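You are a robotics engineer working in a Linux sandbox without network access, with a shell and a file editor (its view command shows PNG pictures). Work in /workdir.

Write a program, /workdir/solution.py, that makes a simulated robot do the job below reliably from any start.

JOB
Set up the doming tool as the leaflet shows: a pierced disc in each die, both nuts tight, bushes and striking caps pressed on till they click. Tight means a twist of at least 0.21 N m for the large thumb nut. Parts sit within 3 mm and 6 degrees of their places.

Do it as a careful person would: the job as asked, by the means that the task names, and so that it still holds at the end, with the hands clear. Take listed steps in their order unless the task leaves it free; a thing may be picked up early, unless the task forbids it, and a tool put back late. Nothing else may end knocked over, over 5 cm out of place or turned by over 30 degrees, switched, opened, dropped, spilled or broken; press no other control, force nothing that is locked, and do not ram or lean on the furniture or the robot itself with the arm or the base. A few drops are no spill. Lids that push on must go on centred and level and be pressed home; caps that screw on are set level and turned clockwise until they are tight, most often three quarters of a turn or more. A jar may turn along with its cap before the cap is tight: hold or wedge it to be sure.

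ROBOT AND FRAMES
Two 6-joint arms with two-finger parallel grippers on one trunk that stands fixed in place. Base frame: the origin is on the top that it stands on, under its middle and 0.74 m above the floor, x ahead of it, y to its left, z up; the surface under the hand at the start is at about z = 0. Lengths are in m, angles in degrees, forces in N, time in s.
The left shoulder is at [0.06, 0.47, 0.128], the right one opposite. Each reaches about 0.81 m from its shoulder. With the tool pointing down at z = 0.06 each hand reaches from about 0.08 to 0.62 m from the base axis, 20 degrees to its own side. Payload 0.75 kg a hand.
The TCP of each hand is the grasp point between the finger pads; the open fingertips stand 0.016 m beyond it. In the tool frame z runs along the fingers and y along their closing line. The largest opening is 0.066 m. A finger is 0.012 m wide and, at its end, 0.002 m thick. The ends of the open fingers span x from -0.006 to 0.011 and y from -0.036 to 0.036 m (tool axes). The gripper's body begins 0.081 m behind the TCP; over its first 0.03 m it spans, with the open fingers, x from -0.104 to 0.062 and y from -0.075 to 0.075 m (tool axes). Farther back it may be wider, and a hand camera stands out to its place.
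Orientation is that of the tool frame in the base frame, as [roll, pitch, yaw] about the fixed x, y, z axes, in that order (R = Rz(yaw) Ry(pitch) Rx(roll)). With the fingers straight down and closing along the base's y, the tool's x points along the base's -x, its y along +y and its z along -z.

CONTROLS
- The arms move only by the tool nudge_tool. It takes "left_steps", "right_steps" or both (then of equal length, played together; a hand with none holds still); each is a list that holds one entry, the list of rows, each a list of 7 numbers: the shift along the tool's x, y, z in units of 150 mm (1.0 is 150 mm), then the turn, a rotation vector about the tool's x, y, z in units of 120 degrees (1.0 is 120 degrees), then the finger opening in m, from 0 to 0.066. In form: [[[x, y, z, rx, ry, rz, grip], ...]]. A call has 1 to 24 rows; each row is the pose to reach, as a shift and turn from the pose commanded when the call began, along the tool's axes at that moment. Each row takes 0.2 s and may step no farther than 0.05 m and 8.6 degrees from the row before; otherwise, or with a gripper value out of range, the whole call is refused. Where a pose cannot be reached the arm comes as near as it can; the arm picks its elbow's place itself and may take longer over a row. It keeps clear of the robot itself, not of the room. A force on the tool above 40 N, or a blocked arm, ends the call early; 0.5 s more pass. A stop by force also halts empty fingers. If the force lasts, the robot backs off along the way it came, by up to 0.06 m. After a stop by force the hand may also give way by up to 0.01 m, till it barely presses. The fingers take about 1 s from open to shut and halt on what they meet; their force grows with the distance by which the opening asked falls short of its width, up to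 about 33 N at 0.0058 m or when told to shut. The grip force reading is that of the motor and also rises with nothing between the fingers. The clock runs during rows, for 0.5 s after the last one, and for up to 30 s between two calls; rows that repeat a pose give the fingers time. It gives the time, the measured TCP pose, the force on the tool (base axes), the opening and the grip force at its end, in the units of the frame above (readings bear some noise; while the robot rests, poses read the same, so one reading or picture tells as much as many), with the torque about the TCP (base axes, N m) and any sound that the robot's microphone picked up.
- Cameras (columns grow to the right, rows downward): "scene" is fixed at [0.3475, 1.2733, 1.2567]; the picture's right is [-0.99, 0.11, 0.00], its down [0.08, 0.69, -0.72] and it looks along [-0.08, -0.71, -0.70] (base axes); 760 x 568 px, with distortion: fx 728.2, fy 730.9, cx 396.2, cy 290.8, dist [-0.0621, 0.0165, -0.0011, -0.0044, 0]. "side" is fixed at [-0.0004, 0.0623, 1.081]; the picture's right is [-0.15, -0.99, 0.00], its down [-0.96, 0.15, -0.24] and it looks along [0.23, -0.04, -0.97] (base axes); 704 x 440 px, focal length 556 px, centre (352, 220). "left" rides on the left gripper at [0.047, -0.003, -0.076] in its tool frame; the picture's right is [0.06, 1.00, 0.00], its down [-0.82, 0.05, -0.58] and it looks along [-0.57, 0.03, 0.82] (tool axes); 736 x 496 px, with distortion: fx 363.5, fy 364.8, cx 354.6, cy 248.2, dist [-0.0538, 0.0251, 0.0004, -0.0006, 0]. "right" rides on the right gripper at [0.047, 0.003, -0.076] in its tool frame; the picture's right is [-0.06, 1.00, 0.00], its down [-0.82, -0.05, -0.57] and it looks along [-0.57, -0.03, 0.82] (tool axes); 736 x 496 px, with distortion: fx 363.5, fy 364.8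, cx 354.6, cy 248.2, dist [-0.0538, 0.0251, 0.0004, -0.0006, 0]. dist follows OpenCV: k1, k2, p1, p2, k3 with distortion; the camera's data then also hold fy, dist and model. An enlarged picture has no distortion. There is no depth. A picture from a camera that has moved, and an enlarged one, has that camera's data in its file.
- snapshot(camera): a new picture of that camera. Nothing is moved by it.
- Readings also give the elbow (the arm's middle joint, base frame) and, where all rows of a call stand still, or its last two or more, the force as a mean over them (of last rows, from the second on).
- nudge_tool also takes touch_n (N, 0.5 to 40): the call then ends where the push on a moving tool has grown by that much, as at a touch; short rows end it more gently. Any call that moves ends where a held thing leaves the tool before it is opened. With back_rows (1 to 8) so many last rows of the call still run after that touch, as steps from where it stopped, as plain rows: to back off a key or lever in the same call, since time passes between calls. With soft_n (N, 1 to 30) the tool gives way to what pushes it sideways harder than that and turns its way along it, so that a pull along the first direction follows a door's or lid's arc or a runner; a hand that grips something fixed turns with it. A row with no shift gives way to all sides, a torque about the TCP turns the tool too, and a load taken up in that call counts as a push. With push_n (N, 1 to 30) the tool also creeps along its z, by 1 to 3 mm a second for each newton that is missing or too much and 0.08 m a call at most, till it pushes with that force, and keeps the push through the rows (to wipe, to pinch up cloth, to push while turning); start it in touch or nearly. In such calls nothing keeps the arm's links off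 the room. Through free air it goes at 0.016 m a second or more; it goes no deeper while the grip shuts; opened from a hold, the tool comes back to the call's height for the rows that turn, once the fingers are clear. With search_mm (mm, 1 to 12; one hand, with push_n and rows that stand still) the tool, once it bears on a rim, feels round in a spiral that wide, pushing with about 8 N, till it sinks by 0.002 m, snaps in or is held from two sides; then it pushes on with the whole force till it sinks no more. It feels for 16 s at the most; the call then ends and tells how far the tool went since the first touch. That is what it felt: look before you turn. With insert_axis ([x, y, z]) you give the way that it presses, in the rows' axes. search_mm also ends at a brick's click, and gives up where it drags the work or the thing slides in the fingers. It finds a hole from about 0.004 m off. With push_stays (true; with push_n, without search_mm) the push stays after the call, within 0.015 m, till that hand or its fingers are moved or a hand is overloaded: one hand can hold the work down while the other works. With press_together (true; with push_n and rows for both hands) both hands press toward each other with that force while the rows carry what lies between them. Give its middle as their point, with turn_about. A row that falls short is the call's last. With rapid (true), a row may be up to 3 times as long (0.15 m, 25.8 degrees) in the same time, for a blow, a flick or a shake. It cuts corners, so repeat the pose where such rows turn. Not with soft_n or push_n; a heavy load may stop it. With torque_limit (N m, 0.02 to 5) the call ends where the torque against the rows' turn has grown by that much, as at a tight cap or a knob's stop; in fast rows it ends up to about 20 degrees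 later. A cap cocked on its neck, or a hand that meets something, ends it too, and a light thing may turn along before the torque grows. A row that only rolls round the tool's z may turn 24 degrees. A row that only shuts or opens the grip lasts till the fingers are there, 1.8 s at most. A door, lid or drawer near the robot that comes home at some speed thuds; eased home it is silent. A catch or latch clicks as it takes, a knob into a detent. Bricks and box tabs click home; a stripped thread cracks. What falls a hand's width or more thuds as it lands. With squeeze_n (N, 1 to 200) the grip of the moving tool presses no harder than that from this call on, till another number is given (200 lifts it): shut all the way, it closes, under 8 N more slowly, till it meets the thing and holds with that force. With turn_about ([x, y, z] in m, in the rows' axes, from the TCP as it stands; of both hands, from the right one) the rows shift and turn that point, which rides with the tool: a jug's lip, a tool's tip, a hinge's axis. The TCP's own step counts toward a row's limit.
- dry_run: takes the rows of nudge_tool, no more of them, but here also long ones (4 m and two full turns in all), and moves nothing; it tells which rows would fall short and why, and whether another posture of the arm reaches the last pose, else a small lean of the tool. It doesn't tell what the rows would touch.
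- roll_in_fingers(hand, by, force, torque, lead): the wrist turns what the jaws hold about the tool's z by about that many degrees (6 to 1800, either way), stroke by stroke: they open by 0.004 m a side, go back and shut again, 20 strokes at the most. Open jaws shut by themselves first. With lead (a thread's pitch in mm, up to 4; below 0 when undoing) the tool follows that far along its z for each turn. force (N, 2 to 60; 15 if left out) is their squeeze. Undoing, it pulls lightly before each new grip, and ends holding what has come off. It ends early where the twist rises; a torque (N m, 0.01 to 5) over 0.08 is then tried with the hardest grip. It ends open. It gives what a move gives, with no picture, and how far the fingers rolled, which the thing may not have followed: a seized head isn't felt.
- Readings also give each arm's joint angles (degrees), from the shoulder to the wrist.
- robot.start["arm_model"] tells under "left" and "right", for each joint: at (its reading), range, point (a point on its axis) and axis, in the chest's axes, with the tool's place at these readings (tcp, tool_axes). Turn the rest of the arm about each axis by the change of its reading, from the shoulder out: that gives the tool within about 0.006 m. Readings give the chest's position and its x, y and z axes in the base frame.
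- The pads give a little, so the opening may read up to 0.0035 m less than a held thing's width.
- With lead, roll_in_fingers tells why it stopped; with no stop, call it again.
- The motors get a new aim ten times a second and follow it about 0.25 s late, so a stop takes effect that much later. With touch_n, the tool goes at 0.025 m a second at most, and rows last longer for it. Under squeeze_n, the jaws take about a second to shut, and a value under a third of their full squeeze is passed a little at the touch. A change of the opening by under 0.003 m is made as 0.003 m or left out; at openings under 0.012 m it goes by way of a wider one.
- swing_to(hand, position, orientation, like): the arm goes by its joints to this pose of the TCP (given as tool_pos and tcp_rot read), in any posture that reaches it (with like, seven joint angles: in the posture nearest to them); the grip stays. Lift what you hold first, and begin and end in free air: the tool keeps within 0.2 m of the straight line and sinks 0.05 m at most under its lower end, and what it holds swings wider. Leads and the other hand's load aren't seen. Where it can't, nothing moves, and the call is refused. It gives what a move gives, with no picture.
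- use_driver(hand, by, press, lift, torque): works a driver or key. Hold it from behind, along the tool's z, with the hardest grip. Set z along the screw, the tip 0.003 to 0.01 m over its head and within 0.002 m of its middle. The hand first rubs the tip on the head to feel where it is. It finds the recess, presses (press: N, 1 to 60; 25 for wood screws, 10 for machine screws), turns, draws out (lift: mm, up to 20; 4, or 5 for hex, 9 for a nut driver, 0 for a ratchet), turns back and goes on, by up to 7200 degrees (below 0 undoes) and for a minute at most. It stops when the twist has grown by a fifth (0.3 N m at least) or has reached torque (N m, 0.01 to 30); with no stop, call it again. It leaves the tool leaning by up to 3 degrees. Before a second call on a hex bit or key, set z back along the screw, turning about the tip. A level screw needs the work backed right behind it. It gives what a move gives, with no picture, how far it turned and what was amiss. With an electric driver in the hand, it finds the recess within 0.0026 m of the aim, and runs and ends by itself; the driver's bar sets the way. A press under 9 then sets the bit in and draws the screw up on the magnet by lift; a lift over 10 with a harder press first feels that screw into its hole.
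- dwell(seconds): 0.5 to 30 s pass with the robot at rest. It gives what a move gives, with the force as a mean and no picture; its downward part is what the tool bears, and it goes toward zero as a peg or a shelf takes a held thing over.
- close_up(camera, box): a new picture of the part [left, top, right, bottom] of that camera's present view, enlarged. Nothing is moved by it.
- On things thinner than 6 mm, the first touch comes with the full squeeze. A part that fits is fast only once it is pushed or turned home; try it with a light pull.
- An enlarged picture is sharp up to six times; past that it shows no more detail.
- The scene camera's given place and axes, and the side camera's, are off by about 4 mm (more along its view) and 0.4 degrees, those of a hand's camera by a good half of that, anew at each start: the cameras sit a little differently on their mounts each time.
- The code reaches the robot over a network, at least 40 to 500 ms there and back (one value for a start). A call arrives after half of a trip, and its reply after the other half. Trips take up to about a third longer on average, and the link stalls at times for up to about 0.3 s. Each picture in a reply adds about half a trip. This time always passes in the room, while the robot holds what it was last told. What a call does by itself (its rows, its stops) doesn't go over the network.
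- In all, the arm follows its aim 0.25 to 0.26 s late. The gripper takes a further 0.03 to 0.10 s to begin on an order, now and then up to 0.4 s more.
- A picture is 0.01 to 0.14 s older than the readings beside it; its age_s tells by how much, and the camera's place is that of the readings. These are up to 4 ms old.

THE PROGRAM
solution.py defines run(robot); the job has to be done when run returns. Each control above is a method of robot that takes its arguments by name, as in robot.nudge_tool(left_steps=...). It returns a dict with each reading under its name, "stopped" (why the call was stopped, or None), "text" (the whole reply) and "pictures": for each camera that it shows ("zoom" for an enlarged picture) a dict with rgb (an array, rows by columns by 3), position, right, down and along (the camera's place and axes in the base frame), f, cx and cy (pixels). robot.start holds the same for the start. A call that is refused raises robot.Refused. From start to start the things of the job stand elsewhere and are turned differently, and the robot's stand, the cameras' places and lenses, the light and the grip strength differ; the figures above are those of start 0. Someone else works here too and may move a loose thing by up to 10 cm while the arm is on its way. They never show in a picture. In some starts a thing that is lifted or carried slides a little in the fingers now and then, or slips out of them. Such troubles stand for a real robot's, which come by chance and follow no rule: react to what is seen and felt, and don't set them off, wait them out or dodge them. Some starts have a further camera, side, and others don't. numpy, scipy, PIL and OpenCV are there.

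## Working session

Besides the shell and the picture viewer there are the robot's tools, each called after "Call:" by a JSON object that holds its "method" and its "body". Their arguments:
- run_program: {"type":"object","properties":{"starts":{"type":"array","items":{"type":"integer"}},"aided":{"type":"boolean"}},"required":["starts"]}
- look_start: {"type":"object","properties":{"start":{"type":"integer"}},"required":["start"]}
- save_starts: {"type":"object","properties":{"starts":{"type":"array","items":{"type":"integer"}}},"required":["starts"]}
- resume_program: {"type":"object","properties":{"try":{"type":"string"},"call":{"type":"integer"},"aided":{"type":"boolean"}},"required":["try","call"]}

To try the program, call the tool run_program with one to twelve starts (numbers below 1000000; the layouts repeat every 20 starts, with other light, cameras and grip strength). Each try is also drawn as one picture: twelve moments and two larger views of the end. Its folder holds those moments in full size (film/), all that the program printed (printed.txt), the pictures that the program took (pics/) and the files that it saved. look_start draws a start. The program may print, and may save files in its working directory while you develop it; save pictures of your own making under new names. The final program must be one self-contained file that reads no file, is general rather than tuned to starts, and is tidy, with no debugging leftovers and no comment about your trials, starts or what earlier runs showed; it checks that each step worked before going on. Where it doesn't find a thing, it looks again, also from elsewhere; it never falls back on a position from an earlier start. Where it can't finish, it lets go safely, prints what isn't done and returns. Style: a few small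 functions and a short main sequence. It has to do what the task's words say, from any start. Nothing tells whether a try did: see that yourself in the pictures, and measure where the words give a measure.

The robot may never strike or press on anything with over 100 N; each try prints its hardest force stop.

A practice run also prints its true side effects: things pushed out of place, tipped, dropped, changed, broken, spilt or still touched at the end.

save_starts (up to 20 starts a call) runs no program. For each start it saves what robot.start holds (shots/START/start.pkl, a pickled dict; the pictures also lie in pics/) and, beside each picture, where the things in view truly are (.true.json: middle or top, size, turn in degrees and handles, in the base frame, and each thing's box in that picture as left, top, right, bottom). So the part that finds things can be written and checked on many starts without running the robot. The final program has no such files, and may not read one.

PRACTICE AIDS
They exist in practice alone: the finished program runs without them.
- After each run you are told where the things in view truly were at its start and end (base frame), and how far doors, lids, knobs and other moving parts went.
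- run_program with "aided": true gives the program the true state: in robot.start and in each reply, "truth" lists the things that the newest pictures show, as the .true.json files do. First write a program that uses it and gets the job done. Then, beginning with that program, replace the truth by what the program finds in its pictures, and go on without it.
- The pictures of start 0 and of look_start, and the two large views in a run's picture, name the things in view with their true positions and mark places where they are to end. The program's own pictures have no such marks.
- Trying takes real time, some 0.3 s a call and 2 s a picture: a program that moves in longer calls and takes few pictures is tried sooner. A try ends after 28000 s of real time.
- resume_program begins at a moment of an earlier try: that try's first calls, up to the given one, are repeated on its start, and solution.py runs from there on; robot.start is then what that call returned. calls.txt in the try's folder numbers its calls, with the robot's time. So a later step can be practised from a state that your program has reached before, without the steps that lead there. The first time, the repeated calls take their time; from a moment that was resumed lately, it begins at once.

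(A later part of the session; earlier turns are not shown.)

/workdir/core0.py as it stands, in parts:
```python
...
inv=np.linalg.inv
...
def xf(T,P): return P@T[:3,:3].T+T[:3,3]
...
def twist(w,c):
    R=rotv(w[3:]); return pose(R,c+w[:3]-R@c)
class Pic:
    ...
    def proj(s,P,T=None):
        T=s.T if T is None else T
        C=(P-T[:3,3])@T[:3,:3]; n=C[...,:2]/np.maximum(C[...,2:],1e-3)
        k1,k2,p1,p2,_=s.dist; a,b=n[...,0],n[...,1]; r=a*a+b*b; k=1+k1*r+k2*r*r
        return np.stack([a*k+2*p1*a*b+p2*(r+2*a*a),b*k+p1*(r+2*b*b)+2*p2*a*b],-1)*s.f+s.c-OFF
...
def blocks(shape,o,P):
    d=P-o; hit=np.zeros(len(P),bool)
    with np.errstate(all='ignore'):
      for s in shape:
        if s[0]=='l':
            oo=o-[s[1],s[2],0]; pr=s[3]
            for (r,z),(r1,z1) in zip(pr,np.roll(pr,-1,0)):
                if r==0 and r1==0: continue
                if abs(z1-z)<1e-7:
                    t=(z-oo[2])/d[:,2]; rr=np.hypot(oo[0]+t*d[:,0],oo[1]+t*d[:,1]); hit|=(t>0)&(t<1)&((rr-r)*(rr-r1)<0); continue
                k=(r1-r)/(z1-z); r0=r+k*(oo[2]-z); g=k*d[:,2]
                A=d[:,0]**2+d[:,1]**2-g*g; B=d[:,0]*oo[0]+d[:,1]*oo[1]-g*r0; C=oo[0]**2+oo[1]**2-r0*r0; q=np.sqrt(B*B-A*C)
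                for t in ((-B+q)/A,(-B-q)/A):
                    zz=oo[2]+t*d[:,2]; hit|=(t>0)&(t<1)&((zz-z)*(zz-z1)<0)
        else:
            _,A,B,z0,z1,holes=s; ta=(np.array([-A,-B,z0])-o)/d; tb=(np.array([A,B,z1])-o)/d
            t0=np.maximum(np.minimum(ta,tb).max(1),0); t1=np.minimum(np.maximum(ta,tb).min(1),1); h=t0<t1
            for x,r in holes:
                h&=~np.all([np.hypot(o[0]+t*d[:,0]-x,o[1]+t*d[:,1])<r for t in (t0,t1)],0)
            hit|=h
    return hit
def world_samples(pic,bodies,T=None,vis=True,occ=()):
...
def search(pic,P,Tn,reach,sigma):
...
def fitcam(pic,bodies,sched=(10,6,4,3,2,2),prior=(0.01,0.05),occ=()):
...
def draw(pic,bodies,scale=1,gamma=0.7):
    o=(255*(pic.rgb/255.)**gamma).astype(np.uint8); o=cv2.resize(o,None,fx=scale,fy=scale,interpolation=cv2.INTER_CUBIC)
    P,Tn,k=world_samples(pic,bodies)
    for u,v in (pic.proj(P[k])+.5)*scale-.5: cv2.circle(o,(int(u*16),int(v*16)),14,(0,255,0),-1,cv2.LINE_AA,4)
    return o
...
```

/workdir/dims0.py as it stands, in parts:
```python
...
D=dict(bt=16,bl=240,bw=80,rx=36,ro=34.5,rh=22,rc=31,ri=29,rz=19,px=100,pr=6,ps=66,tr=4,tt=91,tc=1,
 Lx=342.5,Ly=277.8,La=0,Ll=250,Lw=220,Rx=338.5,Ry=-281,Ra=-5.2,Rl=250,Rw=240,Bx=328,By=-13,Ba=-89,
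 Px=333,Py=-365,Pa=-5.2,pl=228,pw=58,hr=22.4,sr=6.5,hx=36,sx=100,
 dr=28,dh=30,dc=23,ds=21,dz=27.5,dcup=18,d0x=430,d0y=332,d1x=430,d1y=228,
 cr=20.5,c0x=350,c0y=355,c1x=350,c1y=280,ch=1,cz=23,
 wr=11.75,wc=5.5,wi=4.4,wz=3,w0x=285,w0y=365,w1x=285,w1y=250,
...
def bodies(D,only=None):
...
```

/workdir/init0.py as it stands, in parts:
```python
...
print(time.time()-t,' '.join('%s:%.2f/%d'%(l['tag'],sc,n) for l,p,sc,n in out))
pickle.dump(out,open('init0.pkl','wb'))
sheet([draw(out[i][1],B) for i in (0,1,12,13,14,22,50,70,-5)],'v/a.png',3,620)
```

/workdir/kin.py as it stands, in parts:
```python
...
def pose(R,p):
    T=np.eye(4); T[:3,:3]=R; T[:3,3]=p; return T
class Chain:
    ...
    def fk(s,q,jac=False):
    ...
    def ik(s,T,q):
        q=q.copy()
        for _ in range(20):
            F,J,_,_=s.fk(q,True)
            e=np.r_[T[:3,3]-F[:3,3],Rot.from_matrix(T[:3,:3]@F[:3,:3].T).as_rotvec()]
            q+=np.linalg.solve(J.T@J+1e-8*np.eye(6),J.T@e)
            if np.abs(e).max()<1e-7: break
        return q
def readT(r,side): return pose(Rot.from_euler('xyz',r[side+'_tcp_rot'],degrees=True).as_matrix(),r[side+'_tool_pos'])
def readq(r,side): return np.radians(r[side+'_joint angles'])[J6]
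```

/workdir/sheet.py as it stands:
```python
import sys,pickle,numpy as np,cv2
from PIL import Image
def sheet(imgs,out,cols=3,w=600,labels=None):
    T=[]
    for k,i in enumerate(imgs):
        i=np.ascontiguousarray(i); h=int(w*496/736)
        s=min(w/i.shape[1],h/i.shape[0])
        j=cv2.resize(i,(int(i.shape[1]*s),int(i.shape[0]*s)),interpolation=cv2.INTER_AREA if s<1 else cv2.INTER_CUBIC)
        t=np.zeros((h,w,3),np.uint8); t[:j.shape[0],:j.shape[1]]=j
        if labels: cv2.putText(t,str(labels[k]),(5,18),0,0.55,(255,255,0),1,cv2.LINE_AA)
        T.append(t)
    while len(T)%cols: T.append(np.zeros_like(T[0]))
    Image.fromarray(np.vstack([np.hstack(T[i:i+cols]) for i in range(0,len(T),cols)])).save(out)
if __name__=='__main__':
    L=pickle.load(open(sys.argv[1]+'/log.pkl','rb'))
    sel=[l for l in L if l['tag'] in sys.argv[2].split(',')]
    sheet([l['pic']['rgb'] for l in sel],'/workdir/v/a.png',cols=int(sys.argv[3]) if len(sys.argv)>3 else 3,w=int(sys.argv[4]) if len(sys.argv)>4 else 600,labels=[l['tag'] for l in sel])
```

View /workdir/v/a.png

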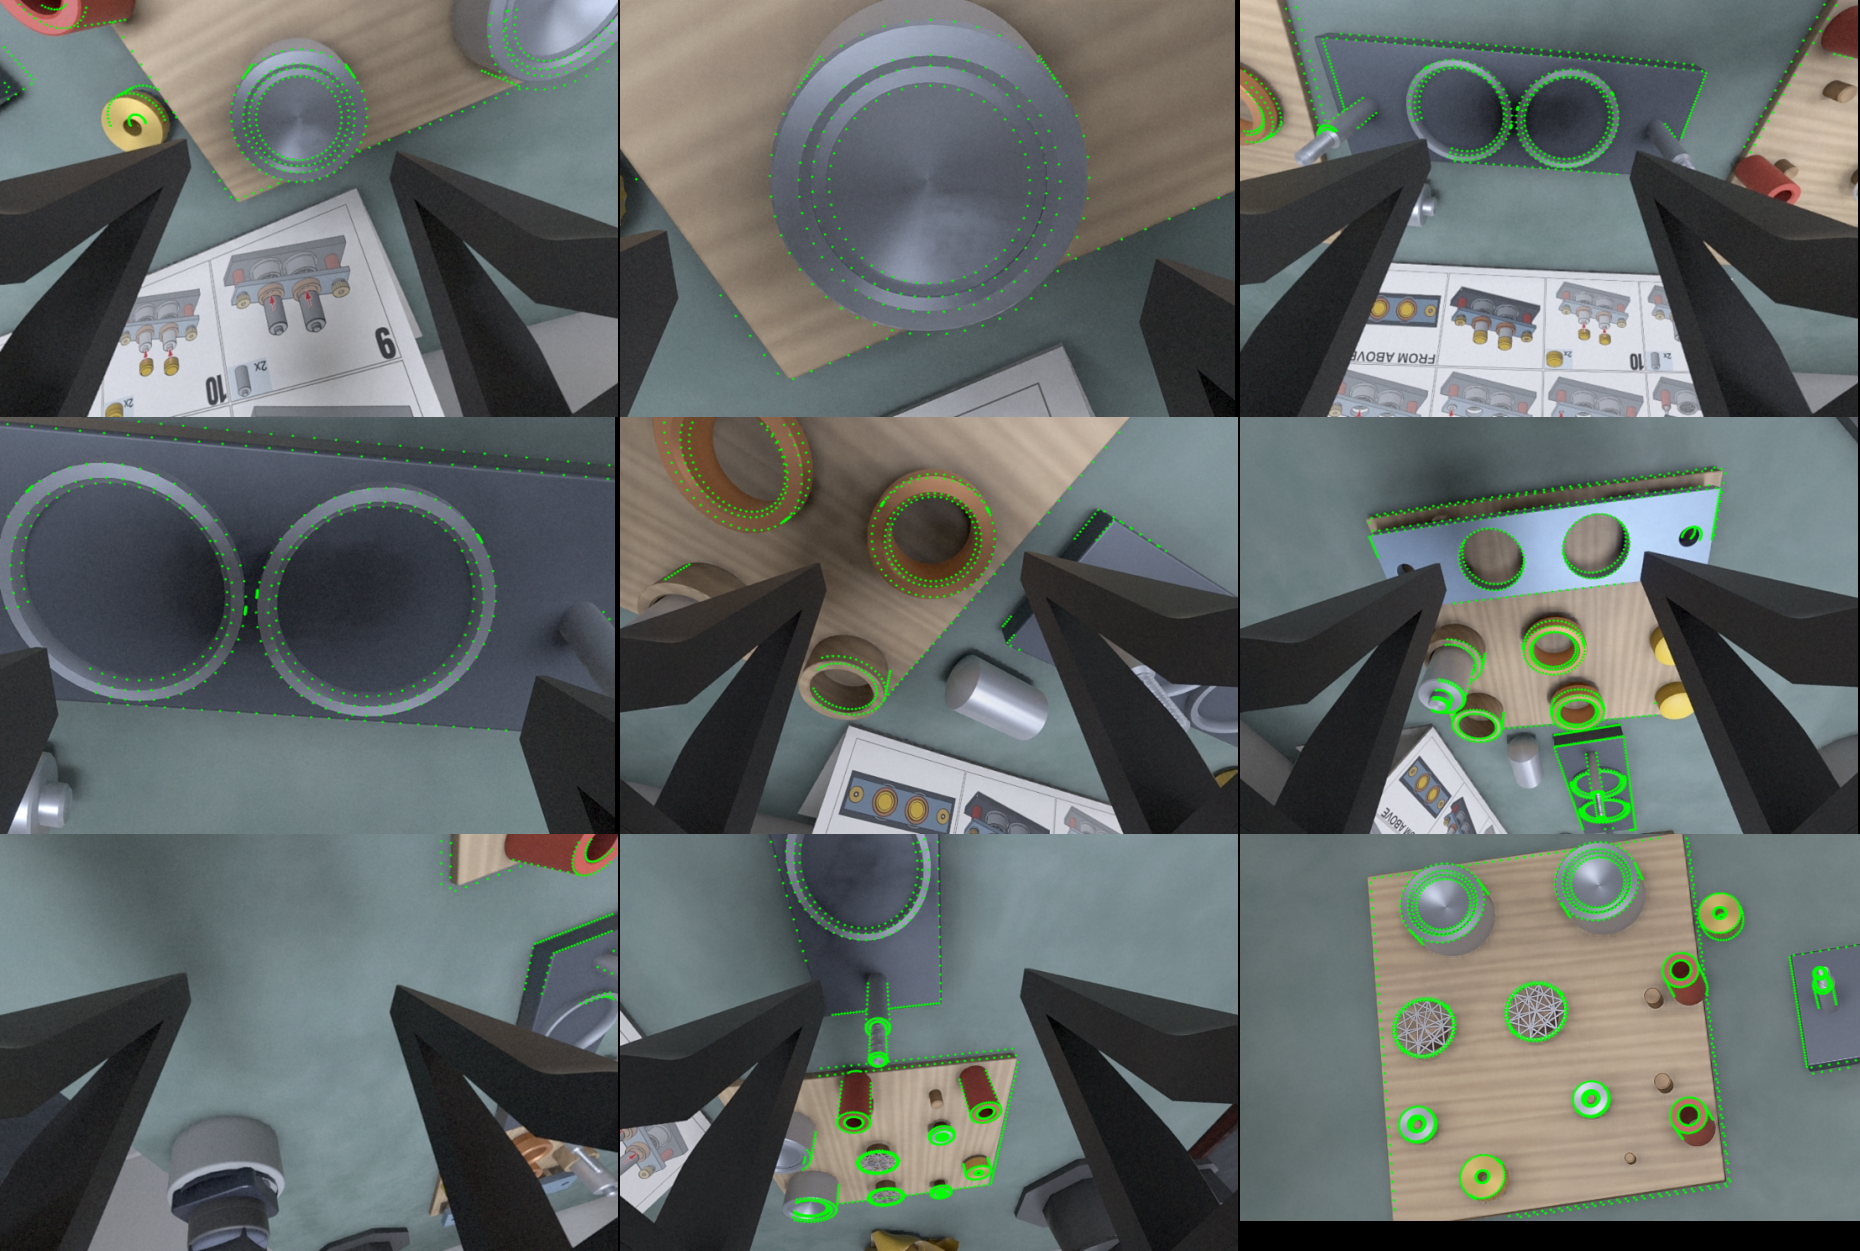

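```bash
cd /workdir; sed -i 's|ta=(np.array(\[-A,-B,z0\])-o)/d; tb=(np.array(\[A,B,z1\])-o)/d|ta=(np.array([-A,-B,z0])-o)/d; tb=(np.array([A,B,z1-3e-4])-o)/d|' core0.py
cat > ba0.py <<'E'
import pickle,time,sys
from dims0 import *
from sheet import sheet
def bundle(V,D,bodies,fixed,sched):
    keys=[k for k in D if k not in fixed]; D0=dict(D)
    for reach in sched:
        B=bodies(D); Bk={}
        for k in keys:
            B2=bodies({**D,k:D[k]+1e-3})
            Bk[k]={i:b for i,b in enumerate(B2) if repr([[np.asarray(x).tolist() for x in s] for s in b[0]])!=repr([[np.asarray(x).tolist() for x in s] for s in B[i][0]]) or (b[1]!=B[i][1]).any()}
        H=np.eye(len(keys))/3**2; g=H@np.array([D[k]-D0[k] for k in keys]); keep=[]; sc=[]
        for p in V:
            P0,Tn,k=world_samples(p,B)
            if len(k)<60: continue
            E,n,w,off=search(p,P0[k],Tn[k],reach*1.5,reach); c=p.T[:3,3].copy()
            res=lambda P,T:((p.proj(P[k],T)-E)*n).sum(1)
            r=res(P0,p.T); Jc=np.array([(res(P0,twist(e*1e-6,c)@p.T)-r)/1e-6 for e in np.eye(6)]).T
            ends=np.cumsum([0]+[len(world_samples(p,[b],vis=False)[0]) for b in B]); Jd=np.zeros((len(k),len(keys)))
            for j,key in enumerate(keys):
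                P=P0.copy(); ch=False
                for i,b in Bk[key].items():
                    if ((k>=ends[i])&(k<ends[i+1])).any(): P[ends[i]:ends[i+1]]=world_samples(p,[b],vis=False)[0]; ch=True
                if ch: Jd[:,j]=(res(P,p.T)-r)/1e-3
            uv=p.proj(P0[k]); dens=np.clip(p.f[0]/np.linalg.norm(P0[k]-c,axis=1)/1000/3,0.1,1)
            ww=dens*w/(1+(r/(0.4*reach))**2)**2
            Hc=Jc.T@(ww[:,None]*Jc)+np.diag(1/np.repeat([.003,.02],3)**2); Hcd=Jc.T@(ww[:,None]*Jd); gc=Jc.T@(ww*r); Hi=inv(Hc)
            H+=Jd.T@(ww[:,None]*Jd)-Hcd.T@Hi@Hcd; g+=Jd.T@(ww*r)-Hcd.T@Hi@gc; keep.append((p,c,Hi,Hcd,gc)); p.cov=Hi; p.sc=np.mean((abs(r)<.7)*(w>.15)); sc.append(p.sc)
        dx=-np.linalg.solve(H,g)*1.3
        for k,d in zip(keys,dx): D[k]+=d
        for p,c,Hi,Hcd,gc in keep: p.T=twist(-Hi@(gc*1.3+Hcd@dx),c)@p.T
        print(reach,'%.3f'%np.mean(sc),end='; ',flush=True)
    sd=np.sqrt(np.diag(inv(H)))
    print(); print(' '.join('%s=%.2f%s'%(k,D[k],'?' if s>.15 else '') for k,s in zip(keys,sd)))
if __name__=='__main__':
    out=pickle.load(open('init0.pkl','rb'))
    V=[p for l,p,sc,n in out if l['tag']!='h']
    bundle(V,D,bodies,['bl','bw','Bx','By','Ba','pl','pw','dh','cz'],[6,6,5,5,4,4,3,3,3,2,2,2,2,1.5,1.5,1.5])
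    B=bodies(D)
    for l,p,sc,n in out: p.sc,p.n,p.cov=fitcam(p,B,(4,3,2,1.5),prior=(.003,.02))
    pickle.dump((out,D),open('ba0.pkl','wb'))
    sheet([draw(out[i][1],B) for i in (1,3,5,7,9,11,15,17,21)],'v/a.png',3,620)
E
time python3 ba0.py
```

```text
6 0.420; 6 0.517; 5 0.562; 5 0.586; 4 0.613; 4 0.629; 3 0.654; 3 0.661; 3 0.663; 2 0.682; 2 0.682; 2 0.682; 2 0.683; 1.5 0.687; 1.5 0.685; 1.5 0.683; 
bt=17.24 rx=36.29 ro=34.34 rh=23.38 rc=30.58 ri=28.79 rz=17.19 px=98.84 pr=6.09 ps=67.00 tr=4.06 tt=91.01 tc=1.01 Lx=344.26 Ly=282.19? La=-0.04 Ll=251.22? Lw=220.27? Rx=340.88 Ry=-281.17 Ra=-5.25 Rl=250.11 Rw=239.97 Px=333.42 Py=-365.57 Pa=-5.02 hr=22.29 sr=6.32 hx=36.01 sx=98.13 dr=27.91 dc=23.01 ds=21.16 dz=28.27 dcup=18.60 d0x=429.86? d0y=334.67? d1x=429.92 d1y=230.22 cr=20.53 c0x=349.33? c0y=357.55? c1x=349.40 c1y=282.29 ch=0.97 wr=11.75 wc=4.20 wi=4.36 wz=3.08 w0x=283.85? w0y=367.67? w1x=283.94 w1y=252.27 vr=11.75 vi=6.12 vh=41.27 v0x=354.59 v0y=179.89 v1x=256.01 v1y=185.91 nr=14.78 ni=4.06 nh=14.77 n0x=241.80? n0y=327.52? n1x=403.89 n1y=152.52 ur=26.43 ub=21.66 uf=9.16 uh=21.65 uc=20.37 ui=18.58 uz=19.64 u0x=334.10 u0y=-200.79 u1x=341.09 u1y=-280.95 kr=19.01 kh=15.54 k0x=233.89 k0y=-180.77 k1x=238.48 k1y=-256.70 qr=18.11 qs=60.57 qc=0.00 qp=8.04 qt=69.63 qd=1.59 qn=5.00? q0x=428.99 q0y=-288.92 Hr=24.89 Hi=18.46 Hh=22.55 H1x=436.94 H1y=-204.36
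real	2m35.034s
user	3m50.577s
sys	0m2.571s
```

View /workdir/v/a.png

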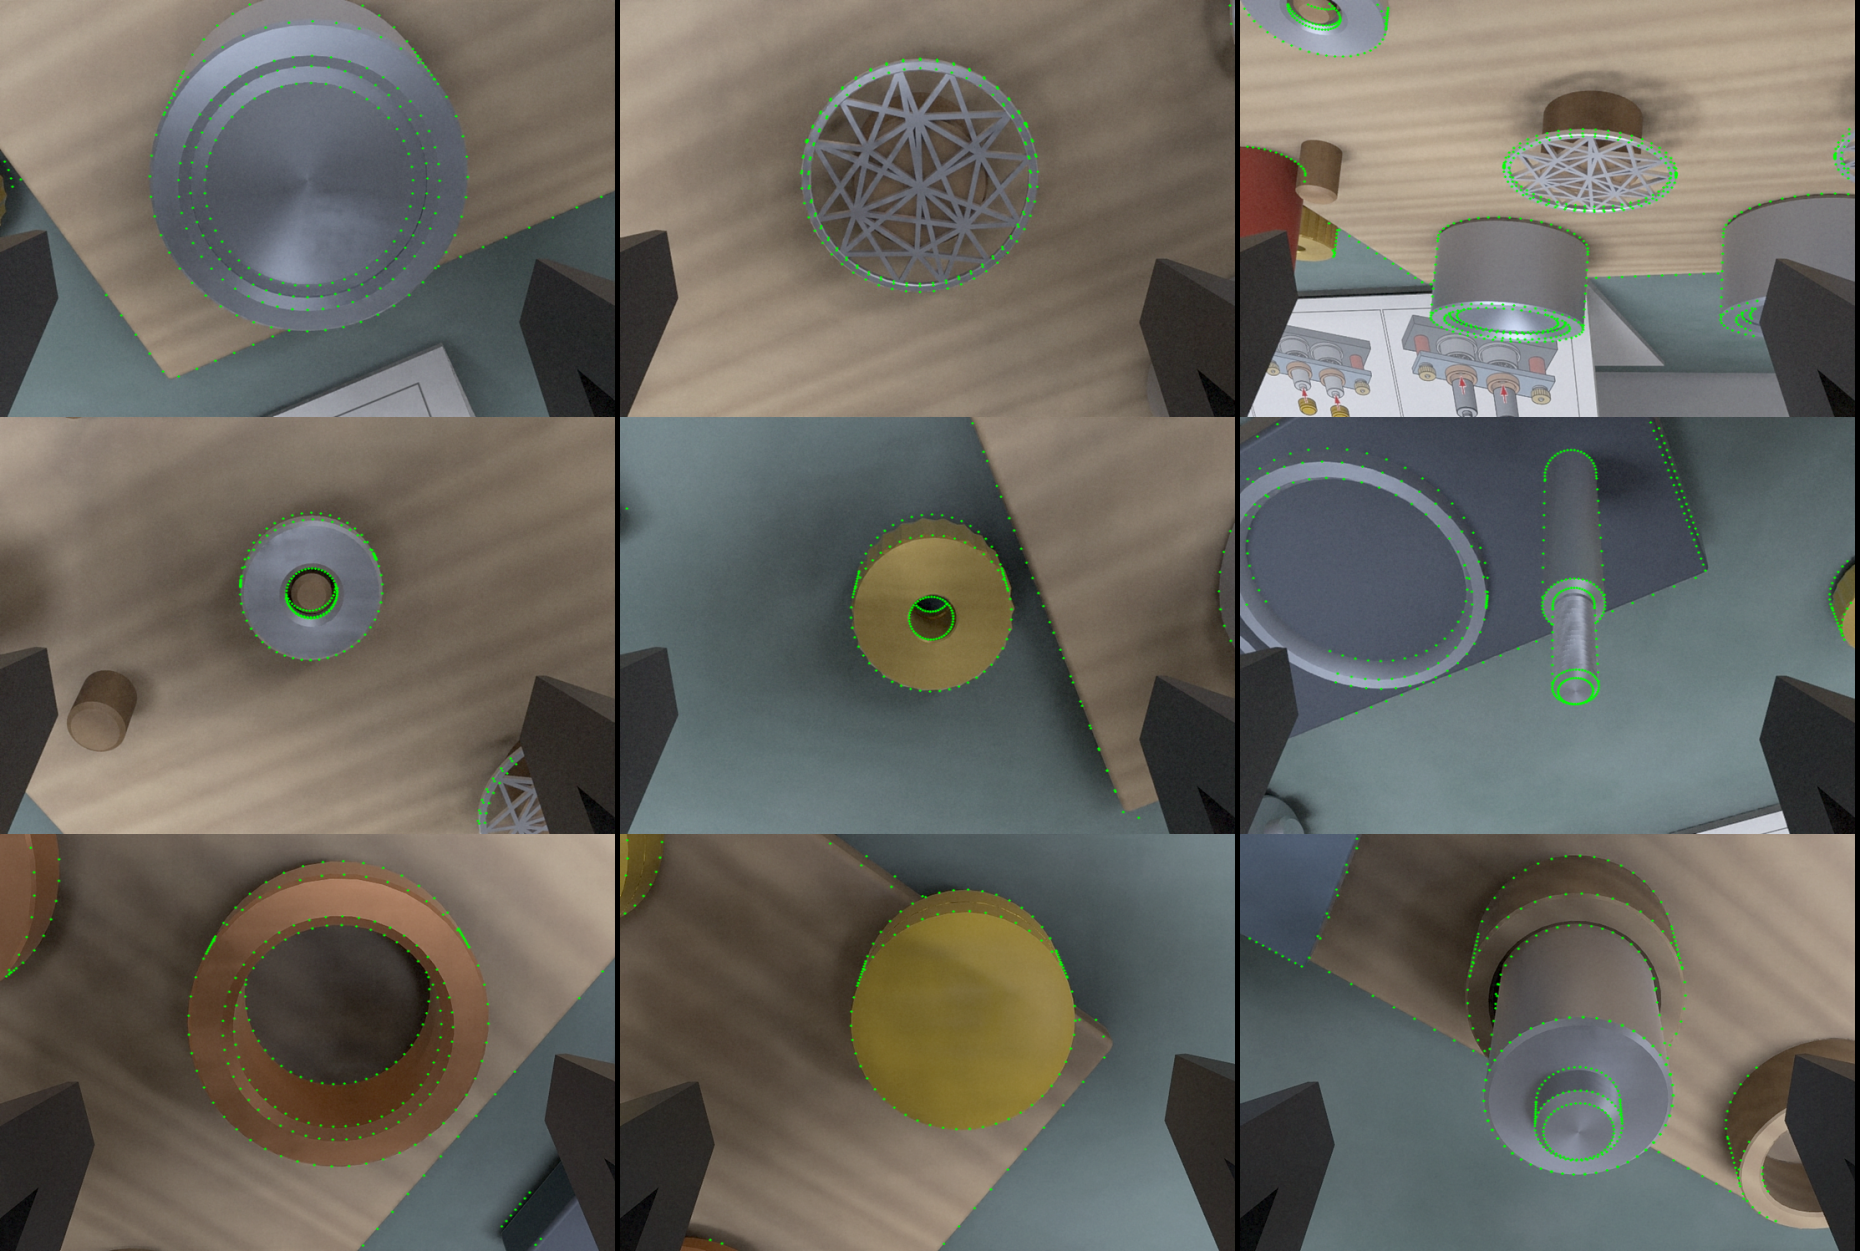

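```bash
cd /workdir; cat > ba1.py <<'E'
from ba0 import *
out,D=pickle.load(open('ba0.pkl','rb'))
for k in D:
    if k[-1]=='y' and D[k]>100: D[k]-=2.2
for k,v in dict(c0x=350,c0y=355,c1x=350,c1y=280,w0x=285,w0y=365,w1x=285,w1y=250,px=98,rx=36,sx=98,hx=36,wc=5.6,wz=2.7,qc=1,qs=61,bl=239,bw=79,Ll=250,Lw=220,Rl=250,Rw=240,tt=91).items(): D[k]=v
V=[p for l,p,sc,n in out if l['tag']!='h']
B=bodies(D)
for p in V: fitcam(p,B,(6,4,3))
bundle(V,D,bodies,['c0x','c0y','c1x','c1y','w0x','w0y','w1x','w1y','px','rx','sx','hx','dh','cz','tt','qc'],[5,4,4,3,3,3,2,2,2,2,1.5,1.5])
B=bodies(D)
for l,p,sc,n in out: p.sc,p.n,p.cov=fitcam(p,B,(4,3,2,1.5),prior=(.003,.02))
pickle.dump((out,D),open('ba1.pkl','wb'))
E
python3 ba1.py; cat > err0.py <<'E'
import pickle
from dims0 import *
from scipy.optimize import least_squares
np.set_printoptions(precision=2,suppress=True,linewidth=200)
out,D=pickle.load(open('ba1.pkl','rb'))
am=pickle.load(open('shots/0/start.pkl','rb'))['arm_model']
for side in('left','right'):
    C=Chain(am[side]); R=[]
    for l,p,_,_ in out:
        if l['cam']!=side or l['box'] is not None or p.cov is None or p.n<400 or p.sc<0.55: continue
        Tr=readT(l['read'],side); M=inv(Tr)@p.T0; Tt=p.T@inv(M); q=C.ik(Tr,readq(l['read'],side)); qt=C.ik(Tt,q)
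        R.append((l['tag'],q,p,M,Tr,Tt))
        if l['tag']!='r' or len(R)%3==0: print(l['tag'][:5].ljust(5),np.degrees(q).round(0),'dp',((Tt-Tr)[:3,3]*1000).round(1),'dR',Rot.from_matrix(Tt[:3,:3]@Tr[:3,:3].T).as_rotvec(degrees=True).round(1),'dq',np.degrees(qt-q))
E
python3 err0.py
```

```text
5 0.562; 4 0.624; 4 0.636; 3 0.654; 3 0.658; 3 0.659; 2 0.673; 2 0.673; 2 0.671; 2 0.672; 1.5 0.675; 1.5 0.673; 
bt=17.37 bl=239.24 bw=78.70 ro=34.08 rh=23.67 rc=30.34 ri=28.79? rz=17.19? pr=6.04 ps=67.08 tr=4.03 tc=1.00 Lx=344.93 Ly=279.97 La=-0.01 Ll=249.84 Lw=219.31 Rx=341.37? Ry=-280.77 Ra=-5.31 Rl=249.78 Rw=239.60 Bx=328.67 By=-13.48 Ba=-89.02 Px=333.86? Py=-365.07? Pa=-5.10 pl=228.00 pw=57.71 hr=22.27 sr=6.31 dr=27.77 dc=22.98 ds=21.14 dz=28.26 dcup=18.61 d0x=430.14 d0y=332.32 d1x=430.11 d1y=228.31 cr=20.45 ch=0.86 wr=11.69 wc=4.40 wi=4.19 wz=3.02 vr=11.71 vi=6.09 vh=41.15 v0x=355.17 v0y=178.11 v1x=257.13 v1y=184.05 nr=14.70 ni=4.02 nh=14.91 n0x=243.04 n0y=325.01 n1x=404.14 n1y=150.86 ur=26.38 ub=21.52 uf=9.24 uh=21.66 uc=20.36 ui=18.53 uz=19.67 u0x=334.64? u0y=-200.50 u1x=341.55? u1y=-280.59 kr=18.99 kh=15.59 k0x=234.59? k0y=-180.41 k1x=239.10? k1y=-256.25? qr=18.09 qs=61.66 qp=8.04 qt=69.64 qd=1.58 qn=5.00? q0x=429.35? q0y=-288.62? Hr=24.84 Hi=18.43 Hh=22.57 H1x=437.31? H1y=-204.19
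die   [33. 20. 89.  0. 70.  3.] dp [ 2.1  0.6 -2.5] dR [ 1.6 -2.2  1.2] dq [ 0.94 -0.14  0.77 -2.74 -1.51  3.1 ]
discl [ 53. -26. 158. -74.  24.  97.] dp [-0.9 -7.3  0.3] dR [-1.2 -0.4 -1.2] dq [ 0.58  0.59  0.05 -3.82 -1.18  4.05]
washe [ 45.   0. 121.   0.  58.  14.] dp [ 3.   0.4 -2.4] dR [ 1.  -2.   0.8] dq [ 0.92  0.16  0.38 -2.61 -1.22  3.12]
nut   [43. 26. 84.  0. 69. 13.] dp [ 2.4 -0.4 -3. ] dR [ 1.3 -2.3  1.2] dq [ 0.95  0.1   0.48 -2.83 -1.29  3.2 ]
post  [60. 12. 96. -8. 59. 33.] dp [ 2.3 -2.8 -1.4] dR [-0.1 -2.   1. ] dq [ 0.83  0.29  0.21 -2.6  -1.13  2.97]
bolst [63. 37. 50. -0. 93. 63.] dp [ 0.9 -1.5 -3.7] dR [ 0.4 -2.7  2.3] dq [ 0.97 -0.31  1.32 -2.59 -1.73  3.18]
s     [59. 33. 59. -0. 90. 30.] dp [ 2.3 -1.7 -3. ] dR [ 0.8 -2.7  2. ] dq [ 0.91  0.1   0.42 -2.63 -1.16  3.04]
h     [60. 33. 59.  0. 90. 30.] dp [ 2.  -1.5 -3.4] dR [ 0.8 -2.7  2. ] dq [ 0.93  0.06  0.57 -2.65 -1.24  3.09]
h     [60. 33. 59.  0. 90. 30.] dp [ 2.  -1.4 -3. ] dR [ 0.8 -2.7  2. ] dq [ 0.92  0.04  0.53 -2.64 -1.17  3.07]
h     [59. 33. 60.  0. 89. 30.] dp [ 2.  -1.5 -3. ] dR [ 0.8 -2.7  2. ] dq [ 0.93  0.04  0.53 -2.65 -1.21  3.09]
h     [59. 33. 61.  0. 89. 29.] dp [ 2.2 -1.6 -3. ] dR [ 0.8 -2.7  1.9] dq [ 0.91  0.13  0.37 -2.61 -1.11  3.03]
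h     [59. 32. 61.  0. 89. 29.] dp [ 2.2 -1.4 -3.1] dR [ 0.8 -2.7  2. ] dq [ 0.9   0.08  0.47 -2.61 -1.17  3.06]
h     [59. 32. 62.  0. 89. 29.] dp [ 2.4 -1.5 -3.2] dR [ 0.8 -2.7  1.9] dq [ 0.87  0.13  0.4  -2.59 -1.14  3.02]
h     [59. 32. 62.  0. 89. 29.] dp [ 2.4 -1.5 -3.1] dR [ 0.8 -2.7  1.9] dq [ 0.88  0.13  0.4  -2.61 -1.14  3.03]
h     [59. 32. 62.  0. 89. 29.] dp [ 2.3 -1.6 -3.3] dR [ 0.8 -2.7  2. ] dq [ 0.9   0.14  0.41 -2.61 -1.17  3.05]
h     [59. 32. 60.  0. 89. 29.] dp [ 2.2 -1.6 -3.2] dR [ 0.8 -2.7  2. ] dq [ 0.91  0.08  0.49 -2.62 -1.2   3.05]
h     [59. 32. 60.  0. 90. 29.] dp [ 2.1 -1.4 -3.2] dR [ 0.8 -2.7  2. ] dq [ 0.91  0.04  0.57 -2.63 -1.25  3.05]
h     [59. 33. 59.  0. 90. 29.] dp [ 2.3 -1.7 -3.2] dR [ 0.8 -2.7  2. ] dq [ 0.91  0.12  0.44 -2.65 -1.19  3.07]
h     [59. 33. 58.  0. 90. 29.] dp [ 2.3 -1.5 -3.4] dR [ 0.8 -2.7  2.1] dq [ 0.91  0.07  0.55 -2.65 -1.25  3.08]
h     [59. 33. 58.  0. 90. 29.] dp [ 2.3 -1.6 -3.2] dR [ 0.8 -2.7  2.1] dq [ 0.9   0.11  0.46 -2.62 -1.18  3.05]
h     [59. 34. 57.  0. 91. 30.] dp [ 2.  -1.9 -3.4] dR [ 0.8 -2.7  2.1] dq [ 0.95  0.15  0.41 -2.67 -1.15  3.15]
h     [59. 34. 56.  0. 91. 30.] dp [ 2.1 -1.8 -3.2] dR [ 0.8 -2.7  2.1] dq [ 0.95  0.1   0.47 -2.69 -1.2   3.11]
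h     [59. 35. 55.  0. 91. 30.] dp [ 2.  -1.8 -3.3] dR [ 0.8 -2.7  2.1] dq [ 0.93  0.1   0.48 -2.66 -1.2   3.1 ]
h     [59. 35. 55.  0. 92. 30.] dp [ 2.  -1.9 -3.2] dR [ 0.8 -2.7  2.1] dq [ 0.94  0.14  0.39 -2.65 -1.12  3.1 ]
h     [59. 35. 56.  0. 91. 30.] dp [ 2.  -1.8 -3.3] dR [ 0.8 -2.7  2.1] dq [ 0.95  0.11  0.46 -2.68 -1.17  3.12]
h     [59. 35. 56.  0. 91. 30.] dp [ 2.1 -1.7 -3.2] dR [ 0.8 -2.7  2.1] dq [ 0.92  0.12  0.43 -2.65 -1.13  3.1 ]
h     [59. 34. 58.  0. 90. 30.] dp [ 2.  -1.4 -3.3] dR [ 0.8 -2.7  2. ] dq [ 0.92  0.05  0.57 -2.66 -1.23  3.08]
r     [  54.   14.   87.   -4.   71. -175.] dp [ 0.4 -4.7 -2.3] dR [ 0.7 -2.2  1.6] dq [ 1.45  0.55 -0.15 -2.83 -0.75  3.71]
r     [  57.   40.   29.   -8.  107. -129.] dp [ 0.7 -5.5 -2. ] dR [ 0.5 -2.4  3. ] dq [ 1.22  1.41 -1.91 -2.73  0.15  3.27]
r     [ 53.   5.  95.   6.  69. -48.] dp [ 3.7 -2.8 -3.6] dR [ 0.9 -1.7  1.7] dq [ 0.92  0.66 -0.24 -2.46 -0.98  3.02]
r     [ 81. -23. 130. -22.  58.  21.] dp [ 4.2 -6.   1.4] dR [-1.4 -1.6  0.7] dq [ 0.46  0.6  -0.1  -2.4  -1.33  2.65]
r     [ 78.  -8. 121. -11.  52. -64.] dp [ 2.4 -7.6 -2.5] dR [-0.8 -1.8  0.7] dq [ 0.99  1.18 -0.31 -2.88 -1.53  3.29]
bush  [ 44.  11. 106.   0.  63.  14.] dp [ 4.3 -4.9 -0.8] dR [-2.1 -0.9  0.9] dq [ 0.15  0.51 -0.53 -2.4   0.87  0.28]
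cap   [ 59.   4. 117.   0.  58.  28.] dp [ 5.4 -4.9 -1.3] dR [-2.2 -1.5  1. ] dq [ 0.18  0.54 -0.39 -2.76  0.97  0.61]
punch [ 25.   3. 109.   1.  58.  -5.] dp [ 2.5 -3.7 -0.6] dR [-2.  -0.4  0.8] dq [ 0.32  0.46 -0.55 -2.23  0.63  0.34]
plate [ 15. -13. 119.   1.  74. -65.] dp [ 3.7 -3.   0.3] dR [-2.4  0.4  0.5] dq [ 0.74  1.19 -1.19 -2.24  1.04  0.82]
s     [59. 33. 59.  0. 90. 29.] dp [ 4.8 -2.9 -2.6] dR [-2.3 -1.8 -0. ] dq [ 0.43  0.94 -1.06 -2.7   1.19  0.5 ]
r     [36.  8. 96.  3. 77. 23.] dp [ 3.4 -4.4 -0.7] dR [-2.6 -0.8  0.5] dq [ 0.51  0.62 -0.71 -2.64  0.95  0.71]
r     [ 52.  39.  40.  -6. 106. 111.] dp [ 1.8 -1.8 -0.2] dR [-2.4 -1.4 -0.6] dq [ 0.68  1.26 -1.96 -2.66  1.84  0.54]
r     [ 52.  53.  17.   2. 118. -53.] dp [  0.4  -4.3 -11.3] dR [-3.6 -0.2 -0.9] dq [ 0.49  3.42 -4.19 -2.43  3.51  0.59]
r     [53. -2. 99.  0. 69. 24.] dp [ 4.6 -3.3 -2.5] dR [-2.4 -1.4  0.2] dq [ 0.47  0.74 -0.54 -2.73  0.91  0.67]
r     [ 64.   8. 101.  -2.  60.   7.] dp [ 5.5 -3.4 -2.1] dR [-1.9 -1.6  0.6] dq [ 0.15  0.6  -0.45 -2.47  0.87  0.31]
r     [52. 12. 85.  2. 77. 45.] dp [ 4.  -3.9 -2.1] dR [-2.5 -1.4  0.2] dq [ 0.47  0.66 -0.61 -2.7   1.05  0.63]
r     [ 56.  31.  65.   2.  78. -24.] dp [ 5.  -2.2 -2.8] dR [-2.1 -1.5  0.1] dq [ 0.33  1.   -1.23 -2.46  1.11  0.46]
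```

```bash
cd /workdir; cat > err1.py <<'E'
import pickle
from dims0 import *
from scipy.optimize import least_squares
np.set_printoptions(precision=2,suppress=True,linewidth=200)
out,D=pickle.load(open('ba1.pkl','rb'))
am=pickle.load(open('shots/0/start.pkl','rb'))['arm_model']
def load(C,q):
    T,J,A,P=C.fk(q,True); g=np.array([0,0,-9.81]); tau=np.zeros(6)
    for m,c,n in ((0.8,(P[1]+2*P[2])/3,2),(0.6,(P[2]+P[4])/2,3),(0.9,P[4]+0.4*(T[:3,3]-P[4]),6)):
        tau[:n]+=(A[:n]*np.cross(c-P[:n],m*g)).sum(1)
    return tau
for side in('left','right'):
    C=Chain(am[side]); R=[]
    for l,p,_,_ in out:
        if l['cam']!=side or l['box'] is not None or p.cov is None or p.n<400 or p.sc<0.55: continue
        if l['tag']=='h' and len(R)>9: continue
        Tr=readT(l['read'],side); q=C.ik(Tr,readq(l['read'],side)); R.append((q,p,inv(Tr)@p.T0,load(C,q),l['tag']))
    M0=R[0][2]; print(side,len(R),'mount spread',np.std([r[2][:3,3] for r in R],0)*1000)
    for name,mask in (('off',[1]*6+[0]*24),('off+mount',[1]*12+[0]*18),('+sag',[1]*18+[0]*12),('+gain',[1]*24+[0]*6),('+base',[1]*18+[0]*6+[1]*6),('all',[1]*30)):
        sig=np.r_[[.05]*6,[.003]*3,[.005]*3,[.02]*6,[.02]*6,[.003]*3,[.005]*3]*np.array(mask)
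        def res(x,raw=False):
            x=x*sig; o=[]
            for q,p,M,tau,_ in R:
                T=twist(x[24:],np.array([0.06,0.47*(1 if side=='left' else -1),0]))@C.fk(q+x[:6]+x[12:18]*tau+x[18:24]*(q-R[0][0]))@M@twist(x[6:12],np.zeros(3))
                c=(p.T@inv(M))[:3,3]; E=p.T@inv(T)
                o.append(np.r_[(xf(E,c)-c)*1000,Rot.from_matrix(E[:3,:3]).as_rotvec(degrees=True)*4])
            return np.array(o) if raw else np.r_[np.ravel(o)*2,x/np.maximum(sig,1e-9)]
        f=least_squares(res,np.zeros(30),loss='soft_l1'); e=res(f.x,True); x=f.x*sig
        print(name,'rms mm',np.sqrt((e[:,:3]**2).mean(0)),'deg',np.sqrt((e[:,3:]**2).mean(0))/4)
        if name in('+sag','all'): print('   off',np.degrees(x[:6]),'mount',x[6:9]*1000,np.degrees(x[9:12]),'sag',np.degrees(x[12:18]),'gain',x[18:24]*100,'base',x[24:27]*1000,np.degrees(x[27:]))
E
python3 err1.py
```

```text
left 27 mount spread [0.37 0.39 0.39]
off rms mm [1.49 1.73 0.77] deg [0.28 0.16 0.05]
off+mount rms mm [0.63 0.74 0.66] deg [0.24 0.15 0.04]
+sag rms mm [0.66 0.67 0.55] deg [0.21 0.15 0.04]
   off [ 1.13  0.52 -0.25 -2.67 -0.72  3.26] mount [ 2.06 -0.61  1.28] [-0.1  -0.08 -0.08] sag [ 0.   -0.03  0.04 -0.07 -0.41  0.  ] gain [0. 0. 0. 0. 0. 0.] base [ 0.  0. -0.] [0. 0. 0.]
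+gain rms mm [0.62 0.59 0.55] deg [0.21 0.15 0.05]
+base rms mm [0.32 0.4  0.52] deg [0.22 0.14 0.04]
all rms mm [0.31 0.38 0.51] deg [0.22 0.13 0.04]
   off [ 0.82  0.01  0.14 -2.61 -0.81  2.94] mount [ 2.11 -1.45  2.27] [-0.11 -0.06 -0.09] sag [-0.   -0.04  0.   -0.2  -0.12  0.  ] gain [ 0.02  0.17 -0.12 -0.11  0.06 -0.01] base [-1.92 -1.42  1.  ] [ 0.31  0.15 -0.01]
right 26 mount spread [0.71 0.5  0.32]
off rms mm [1.2  1.35 1.96] deg [0.35 0.27 0.1 ]
off+mount rms mm [0.78 1.09 1.91] deg [0.35 0.27 0.07]
+sag rms mm [0.79 1.07 1.95] deg [0.35 0.26 0.07]
   off [ 0.54  1.   -0.24 -2.49  0.6   0.66] mount [-1.73  1.68 -1.33] [-0.09 -0.04 -0.02] sag [ 0.   -0.03 -0.04 -0.26 -0.59  0.  ] gain [0. 0. 0. 0. 0. 0.] base [ 0. -0.  0.] [0. 0. 0.]
+gain rms mm [0.73 0.92 1.88] deg [0.31 0.23 0.09]
+base rms mm [0.83 0.94 2.03] deg [0.31 0.25 0.07]
all rms mm [0.76 0.84 1.99] deg [0.28 0.21 0.06]
   off [ 0.68  1.11  0.94 -2.19  0.3   0.75] mount [-1.58  1.73 -1.76] [-0.06  0.01  0.03] sag [-0.   -0.08 -0.22 -0.11  0.25  0.  ] gain [-0.26  0.62  0.11  0.44  1.05 -0.01] base [ 4.17  0.32 -0.14] [-0.06 -0.44  0.01]
```

```bash
cd /workdir; python3 - <<'E'
import pickle
from core0 import *
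np.set_printoptions(precision=2,suppress=True,linewidth=200)
out,D=pickle.load(open('ba1.pkl','rb'))
for l,p,_,_ in out[:46]:
    if l['cam']=='left':
        Tr=readT(l['read'],'left'); M=inv(Tr)@p.T0
        print(l['tag'][:6].ljust(6),M[:3,3]*1000,'cam read',p.T0[:3,3]*1000,'true-read',(p.T-p.T0)[:3,3]*1000,l['pic']['age_s'])
E
```

```text
die    [ 46.99  -3.01 -74.75] cam read [386.7 246.3 163.9] true-read [-1.15 -2.4  -3.65] 0.029
diez   [ 46.86  -3.04 -74.24] cam read [386.8 246.2 163.4] true-read [-1.83  2.63 -5.65] 0.052
disc   [ 47.22  -3.32 -74.38] cam read [308.4 298.6 148. ] true-read [-1.44  1.62 -4.51] 0.02
discz  [ 47.55  -3.15 -73.88] cam read [308.2 298.9 147.5] true-read [-2.98  1.19 -4.69] 0.033
disclo [ 47.35  -2.99 -75.42] cam read [198.  331.5 101.4] true-read [-0.44 -5.15 -0.85] 0.045
disclo [ 47.42  -2.99 -75.35] cam read [198.  331.5 101.3] true-read [ 0.3  -2.24 -1.94] 0.025
washer [ 47.09  -3.21 -74.27] cam read [244.  267.  143.5] true-read [ 0.16 -1.47 -3.6 ] 0.037
washer [ 47.09  -3.21 -74.17] cam read [244.  267.  143.4] true-read [  2.63 -20.85  -7.5 ] 0.05
nut    [ 47.39  -3.   -74.61] cam read [357.2 170.9 143.3] true-read [-1.09 -3.04 -4.34] 0.028
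nutz   [ 47.26  -3.03 -74.41] cam read [357.3 170.8 143.1] true-read [ 3.23  9.24 -6.59] 0.032
post   [ 47.13  -3.37 -74.88] cam read [249.9 120.8 184.7] true-read [-0.24 -3.8  -3.48] 0.032
postz  [ 47.16  -3.37 -74.79] cam read [249.9 120.8 184.6] true-read [-0.42 -3.77 -3.34] 0.046
bolste [ 47.11  -2.74 -74.86] cam read [251.8  -2.7 223.9] true-read [-2.37 -4.02 -6.05] 0.023
bolste [ 47.11  -2.74 -74.76] cam read [251.8  -2.7 223.8] true-read [-3.22 -3.88 -6.19] 0.047
s      [ 46.93  -3.38 -74.96] cam read [276.8  52.8 216.4] true-read [-1.84 -4.2  -4.8 ] 0.037
h      [ 46.86  -2.9  -75.71] cam read [275.7  50.2 212.4] true-read [-2.26 -4.09 -5.17] 0.026
h      [ 46.94  -3.27 -74.76] cam read [275.9  50.9 209.3] true-read [-2.14 -3.9  -4.83] 0.028
h      [ 47.19  -3.09 -75.37] cam read [276.4  53.  208.3] true-read [-2.19 -3.98 -4.87] 0.029
h      [ 47.23  -3.01 -75.07] cam read [276.6  55.2 207.9] true-read [-1.91 -4.12 -4.79] 0.04
h      [ 47.39  -3.33 -74.97] cam read [276.8  57.3 208.5] true-read [-1.88 -3.95 -4.87] 0.041
h      [ 47.33  -3.05 -75.27] cam read [276.8  59.4 208.6] true-read [-1.66 -3.97 -4.91] 0.042
h      [ 47.28  -3.14 -75.27] cam read [276.7  59.6 208.8] true-read [-1.68 -3.99 -4.89] 0.02
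h      [ 47.16  -3.04 -75.54] cam read [277.1  59.4 211.1] true-read [-1.81 -4.15 -5.08] 0.031
h      [ 47.22  -3.04 -75.12] cam read [277.9  58.  215.8] true-read [-1.92 -4.07 -4.95] 0.032
h      [ 46.86  -3.15 -75.3 ] cam read [278.7  56.6 217.1] true-read [-1.99 -3.97 -5.01] 0.033
h      [ 47.18  -3.14 -75.29] cam read [279.3  55.2 216.3] true-read [-1.84 -4.26 -5.  ] 0.044
h      [ 47.17  -3.36 -75.4 ] cam read [279.6  53.1 217.1] true-read [-1.92 -4.11 -5.2 ] 0.045
h      [ 47.25  -3.41 -75.19] cam read [279.5  51.6 216.4] true-read [-1.85 -4.21 -5.01] 0.023
h      [ 47.06  -2.95 -75.39] cam read [279.8  49.1 216.9] true-read [-2.22 -4.59 -5.17] 0.024
h      [ 47.04  -3.18 -75.2 ] cam read [280.   47.5 216.8] true-read [-2.18 -4.42 -5.04] 0.025
h      [ 47.05  -3.17 -75.4 ] cam read [280.4  46.1 217.2] true-read [-2.18 -4.42 -5.09] 0.026
h      [ 47.23  -3.05 -75.29] cam read [280.4  46.  217.1] true-read [-2.17 -4.55 -4.97] 0.028
h      [ 47.17  -3.08 -75.14] cam read [280.1  46.3 214.6] true-read [-2.23 -4.42 -5.09] 0.039
h      [ 47.37  -3.17 -75.02] cam read [279.6  47.  210.5] true-read [-2.12 -4.31 -5.03] 0.04
h      [ 47.15  -3.1  -75.37] cam read [278.7  48.5 207.9] true-read [-2.2  -4.01 -5.1 ] 0.041
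r      [ 46.62  -3.11 -75.46] cam read [356.7 255.9 200.5] true-read [ 0.46 -4.79 -0.38] 0.023
```

```bash
cd /workdir; cat > fr0.py <<'E'
import pickle,numpy as np
from kin import *
np.set_printoptions(precision=2,suppress=True,linewidth=200)
M,am=pickle.load(open('runs/004_start0/m.pkl','rb'))
C={s:Chain(am[s]) for s in am}
for s in ('left','right'):
    X=[];Y=[];prev=None;rows=[]
    for m in M:
        if m['side']!=s: continue
        r=m['read'];q=readq(r,s);T=readT(r,s)
        qi=C[s].ik(T,q)
        if np.linalg.norm(T[:3,3]-m['cp'])>0.04: continue
        qc=C[s].ik(pose(m['cR'],m['cp']),q); J=C[s].fk(qi,True)[1]
        tau=J.T@np.r_[r[s+'_ft_force'],r[s+'_torque']]
        if m['tag'][0]=='a': X.append(qc-qi);Y.append(tau)
        elif s=='right' and prev is not None: print(m['tag'],np.degrees(qi).round(0),'lag',np.degrees(qc-qi),'tau',tau,'dq',np.degrees(qi-prev).round(0))
        prev=qi
    X=np.array(X);Y=np.array(Y)
    for j in range(6):
        k,c=np.polyfit(X[:,j],Y[:,j],1); print(s,j,'k %.1f zero at %.2f deg, resid %.2f, range'%(k,np.degrees(-c/k),np.std(Y[:,j]-k*X[:,j]-c)),Y[:,j].min().round(2),Y[:,j].max().round(2))
E
python3 fr0.py
```

```text
left 0 k -35.4 zero at -0.01 deg, resid 0.26, range -0.6 0.56
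left 1 k 62.0 zero at -1.83 deg, resid 1.09, range -1.6 2.5
left 2 k -324.5 zero at -0.59 deg, resid 1.59, range -4.32 4.43
left 3 k 2.5 zero at 0.54 deg, resid 0.14, range -0.31 0.23
left 4 k 366.9 zero at 0.01 deg, resid 1.99, range -3.55 3.13
left 5 k -21.6 zero at -0.22 deg, resid 0.03, range -0.15 0.14
swing [59. 33. 59.  0. 90. 29.] lag [ 0.07 -0.38 -1.23 -0.21  0.01  0.28] tau [ 0.2   1.82  4.35  0.06  3.12 -0.12] dq [ 53.  64. -56.   0.  -7.  23.]
rand [36.  8. 96.  3. 77. 23.] lag [-0.43 -1.44 -0.16  0.33  0.05 -0.75] tau [ 0.09  0.07 -3.19  0.11 -2.29  0.1 ] dq [-24. -25.  38.   2. -12.  -7.]
rand [ 55.  54.  16.  -6. 114.   6.] lag [   1.55  355.33 -712.43   -1.91  356.96   -0.16] tau [-0.28  0.31  1.12  0.03  1.71  0.08] dq [ 19.  46. -80.  -9.  36. -17.]
rand [ 61.  53.  25.  10. 100. -29.] lag [  0.99   5.2  -11.88  -0.24   5.85  -1.46] tau [ 0.32  2.12  3.7  -0.18  3.83  0.15] dq [  7.  -0.   9.  16. -14. -35.]
rand [ 43. -21. 132.   8.  62. -18.] lag [-0.78  2.28 -3.54 -0.16  1.03 -2.97] tau [ 0.37 -0.25 -2.18  0.66 -1.34  0.14] dq [-18. -75. 106.  -2. -38.  10.]
rand [ 52.  39.  40.  -6. 106. 111.] lag [  1.05   9.33 -20.    -1.19   9.37  -2.26] tau [-0.03  1.61  3.69  0.13  3.19 -0.11] dq [  9.  60. -92. -14.  44. 129.]
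swing [  7. -31. 115.  -0.  97.   7.] lag [-0.64 -0.64 -0.07  0.24  0.18 -0.61] tau [ 0.23  0.02 -1.79  0.31 -1.18  0.1 ] dq [ -46.  -70.   75.    6.  -10. -104.]
right 0 k -40.0 zero at 0.09 deg, resid 0.29, range -0.53 0.86
right 1 k 62.7 zero at -1.30 deg, resid 1.14, range -1.99 2.34
right 2 k -296.0 zero at -0.60 deg, resid 1.81, range -4.51 4.42
right 3 k -76.0 zero at -0.16 deg, resid 0.14, range -0.2 0.38
right 4 k 467.8 zero at 0.09 deg, resid 2.06, range -3.73 3.24
right 5 k -19.3 zero at -0.04 deg, resid 0.03, range -0.13 0.13
```

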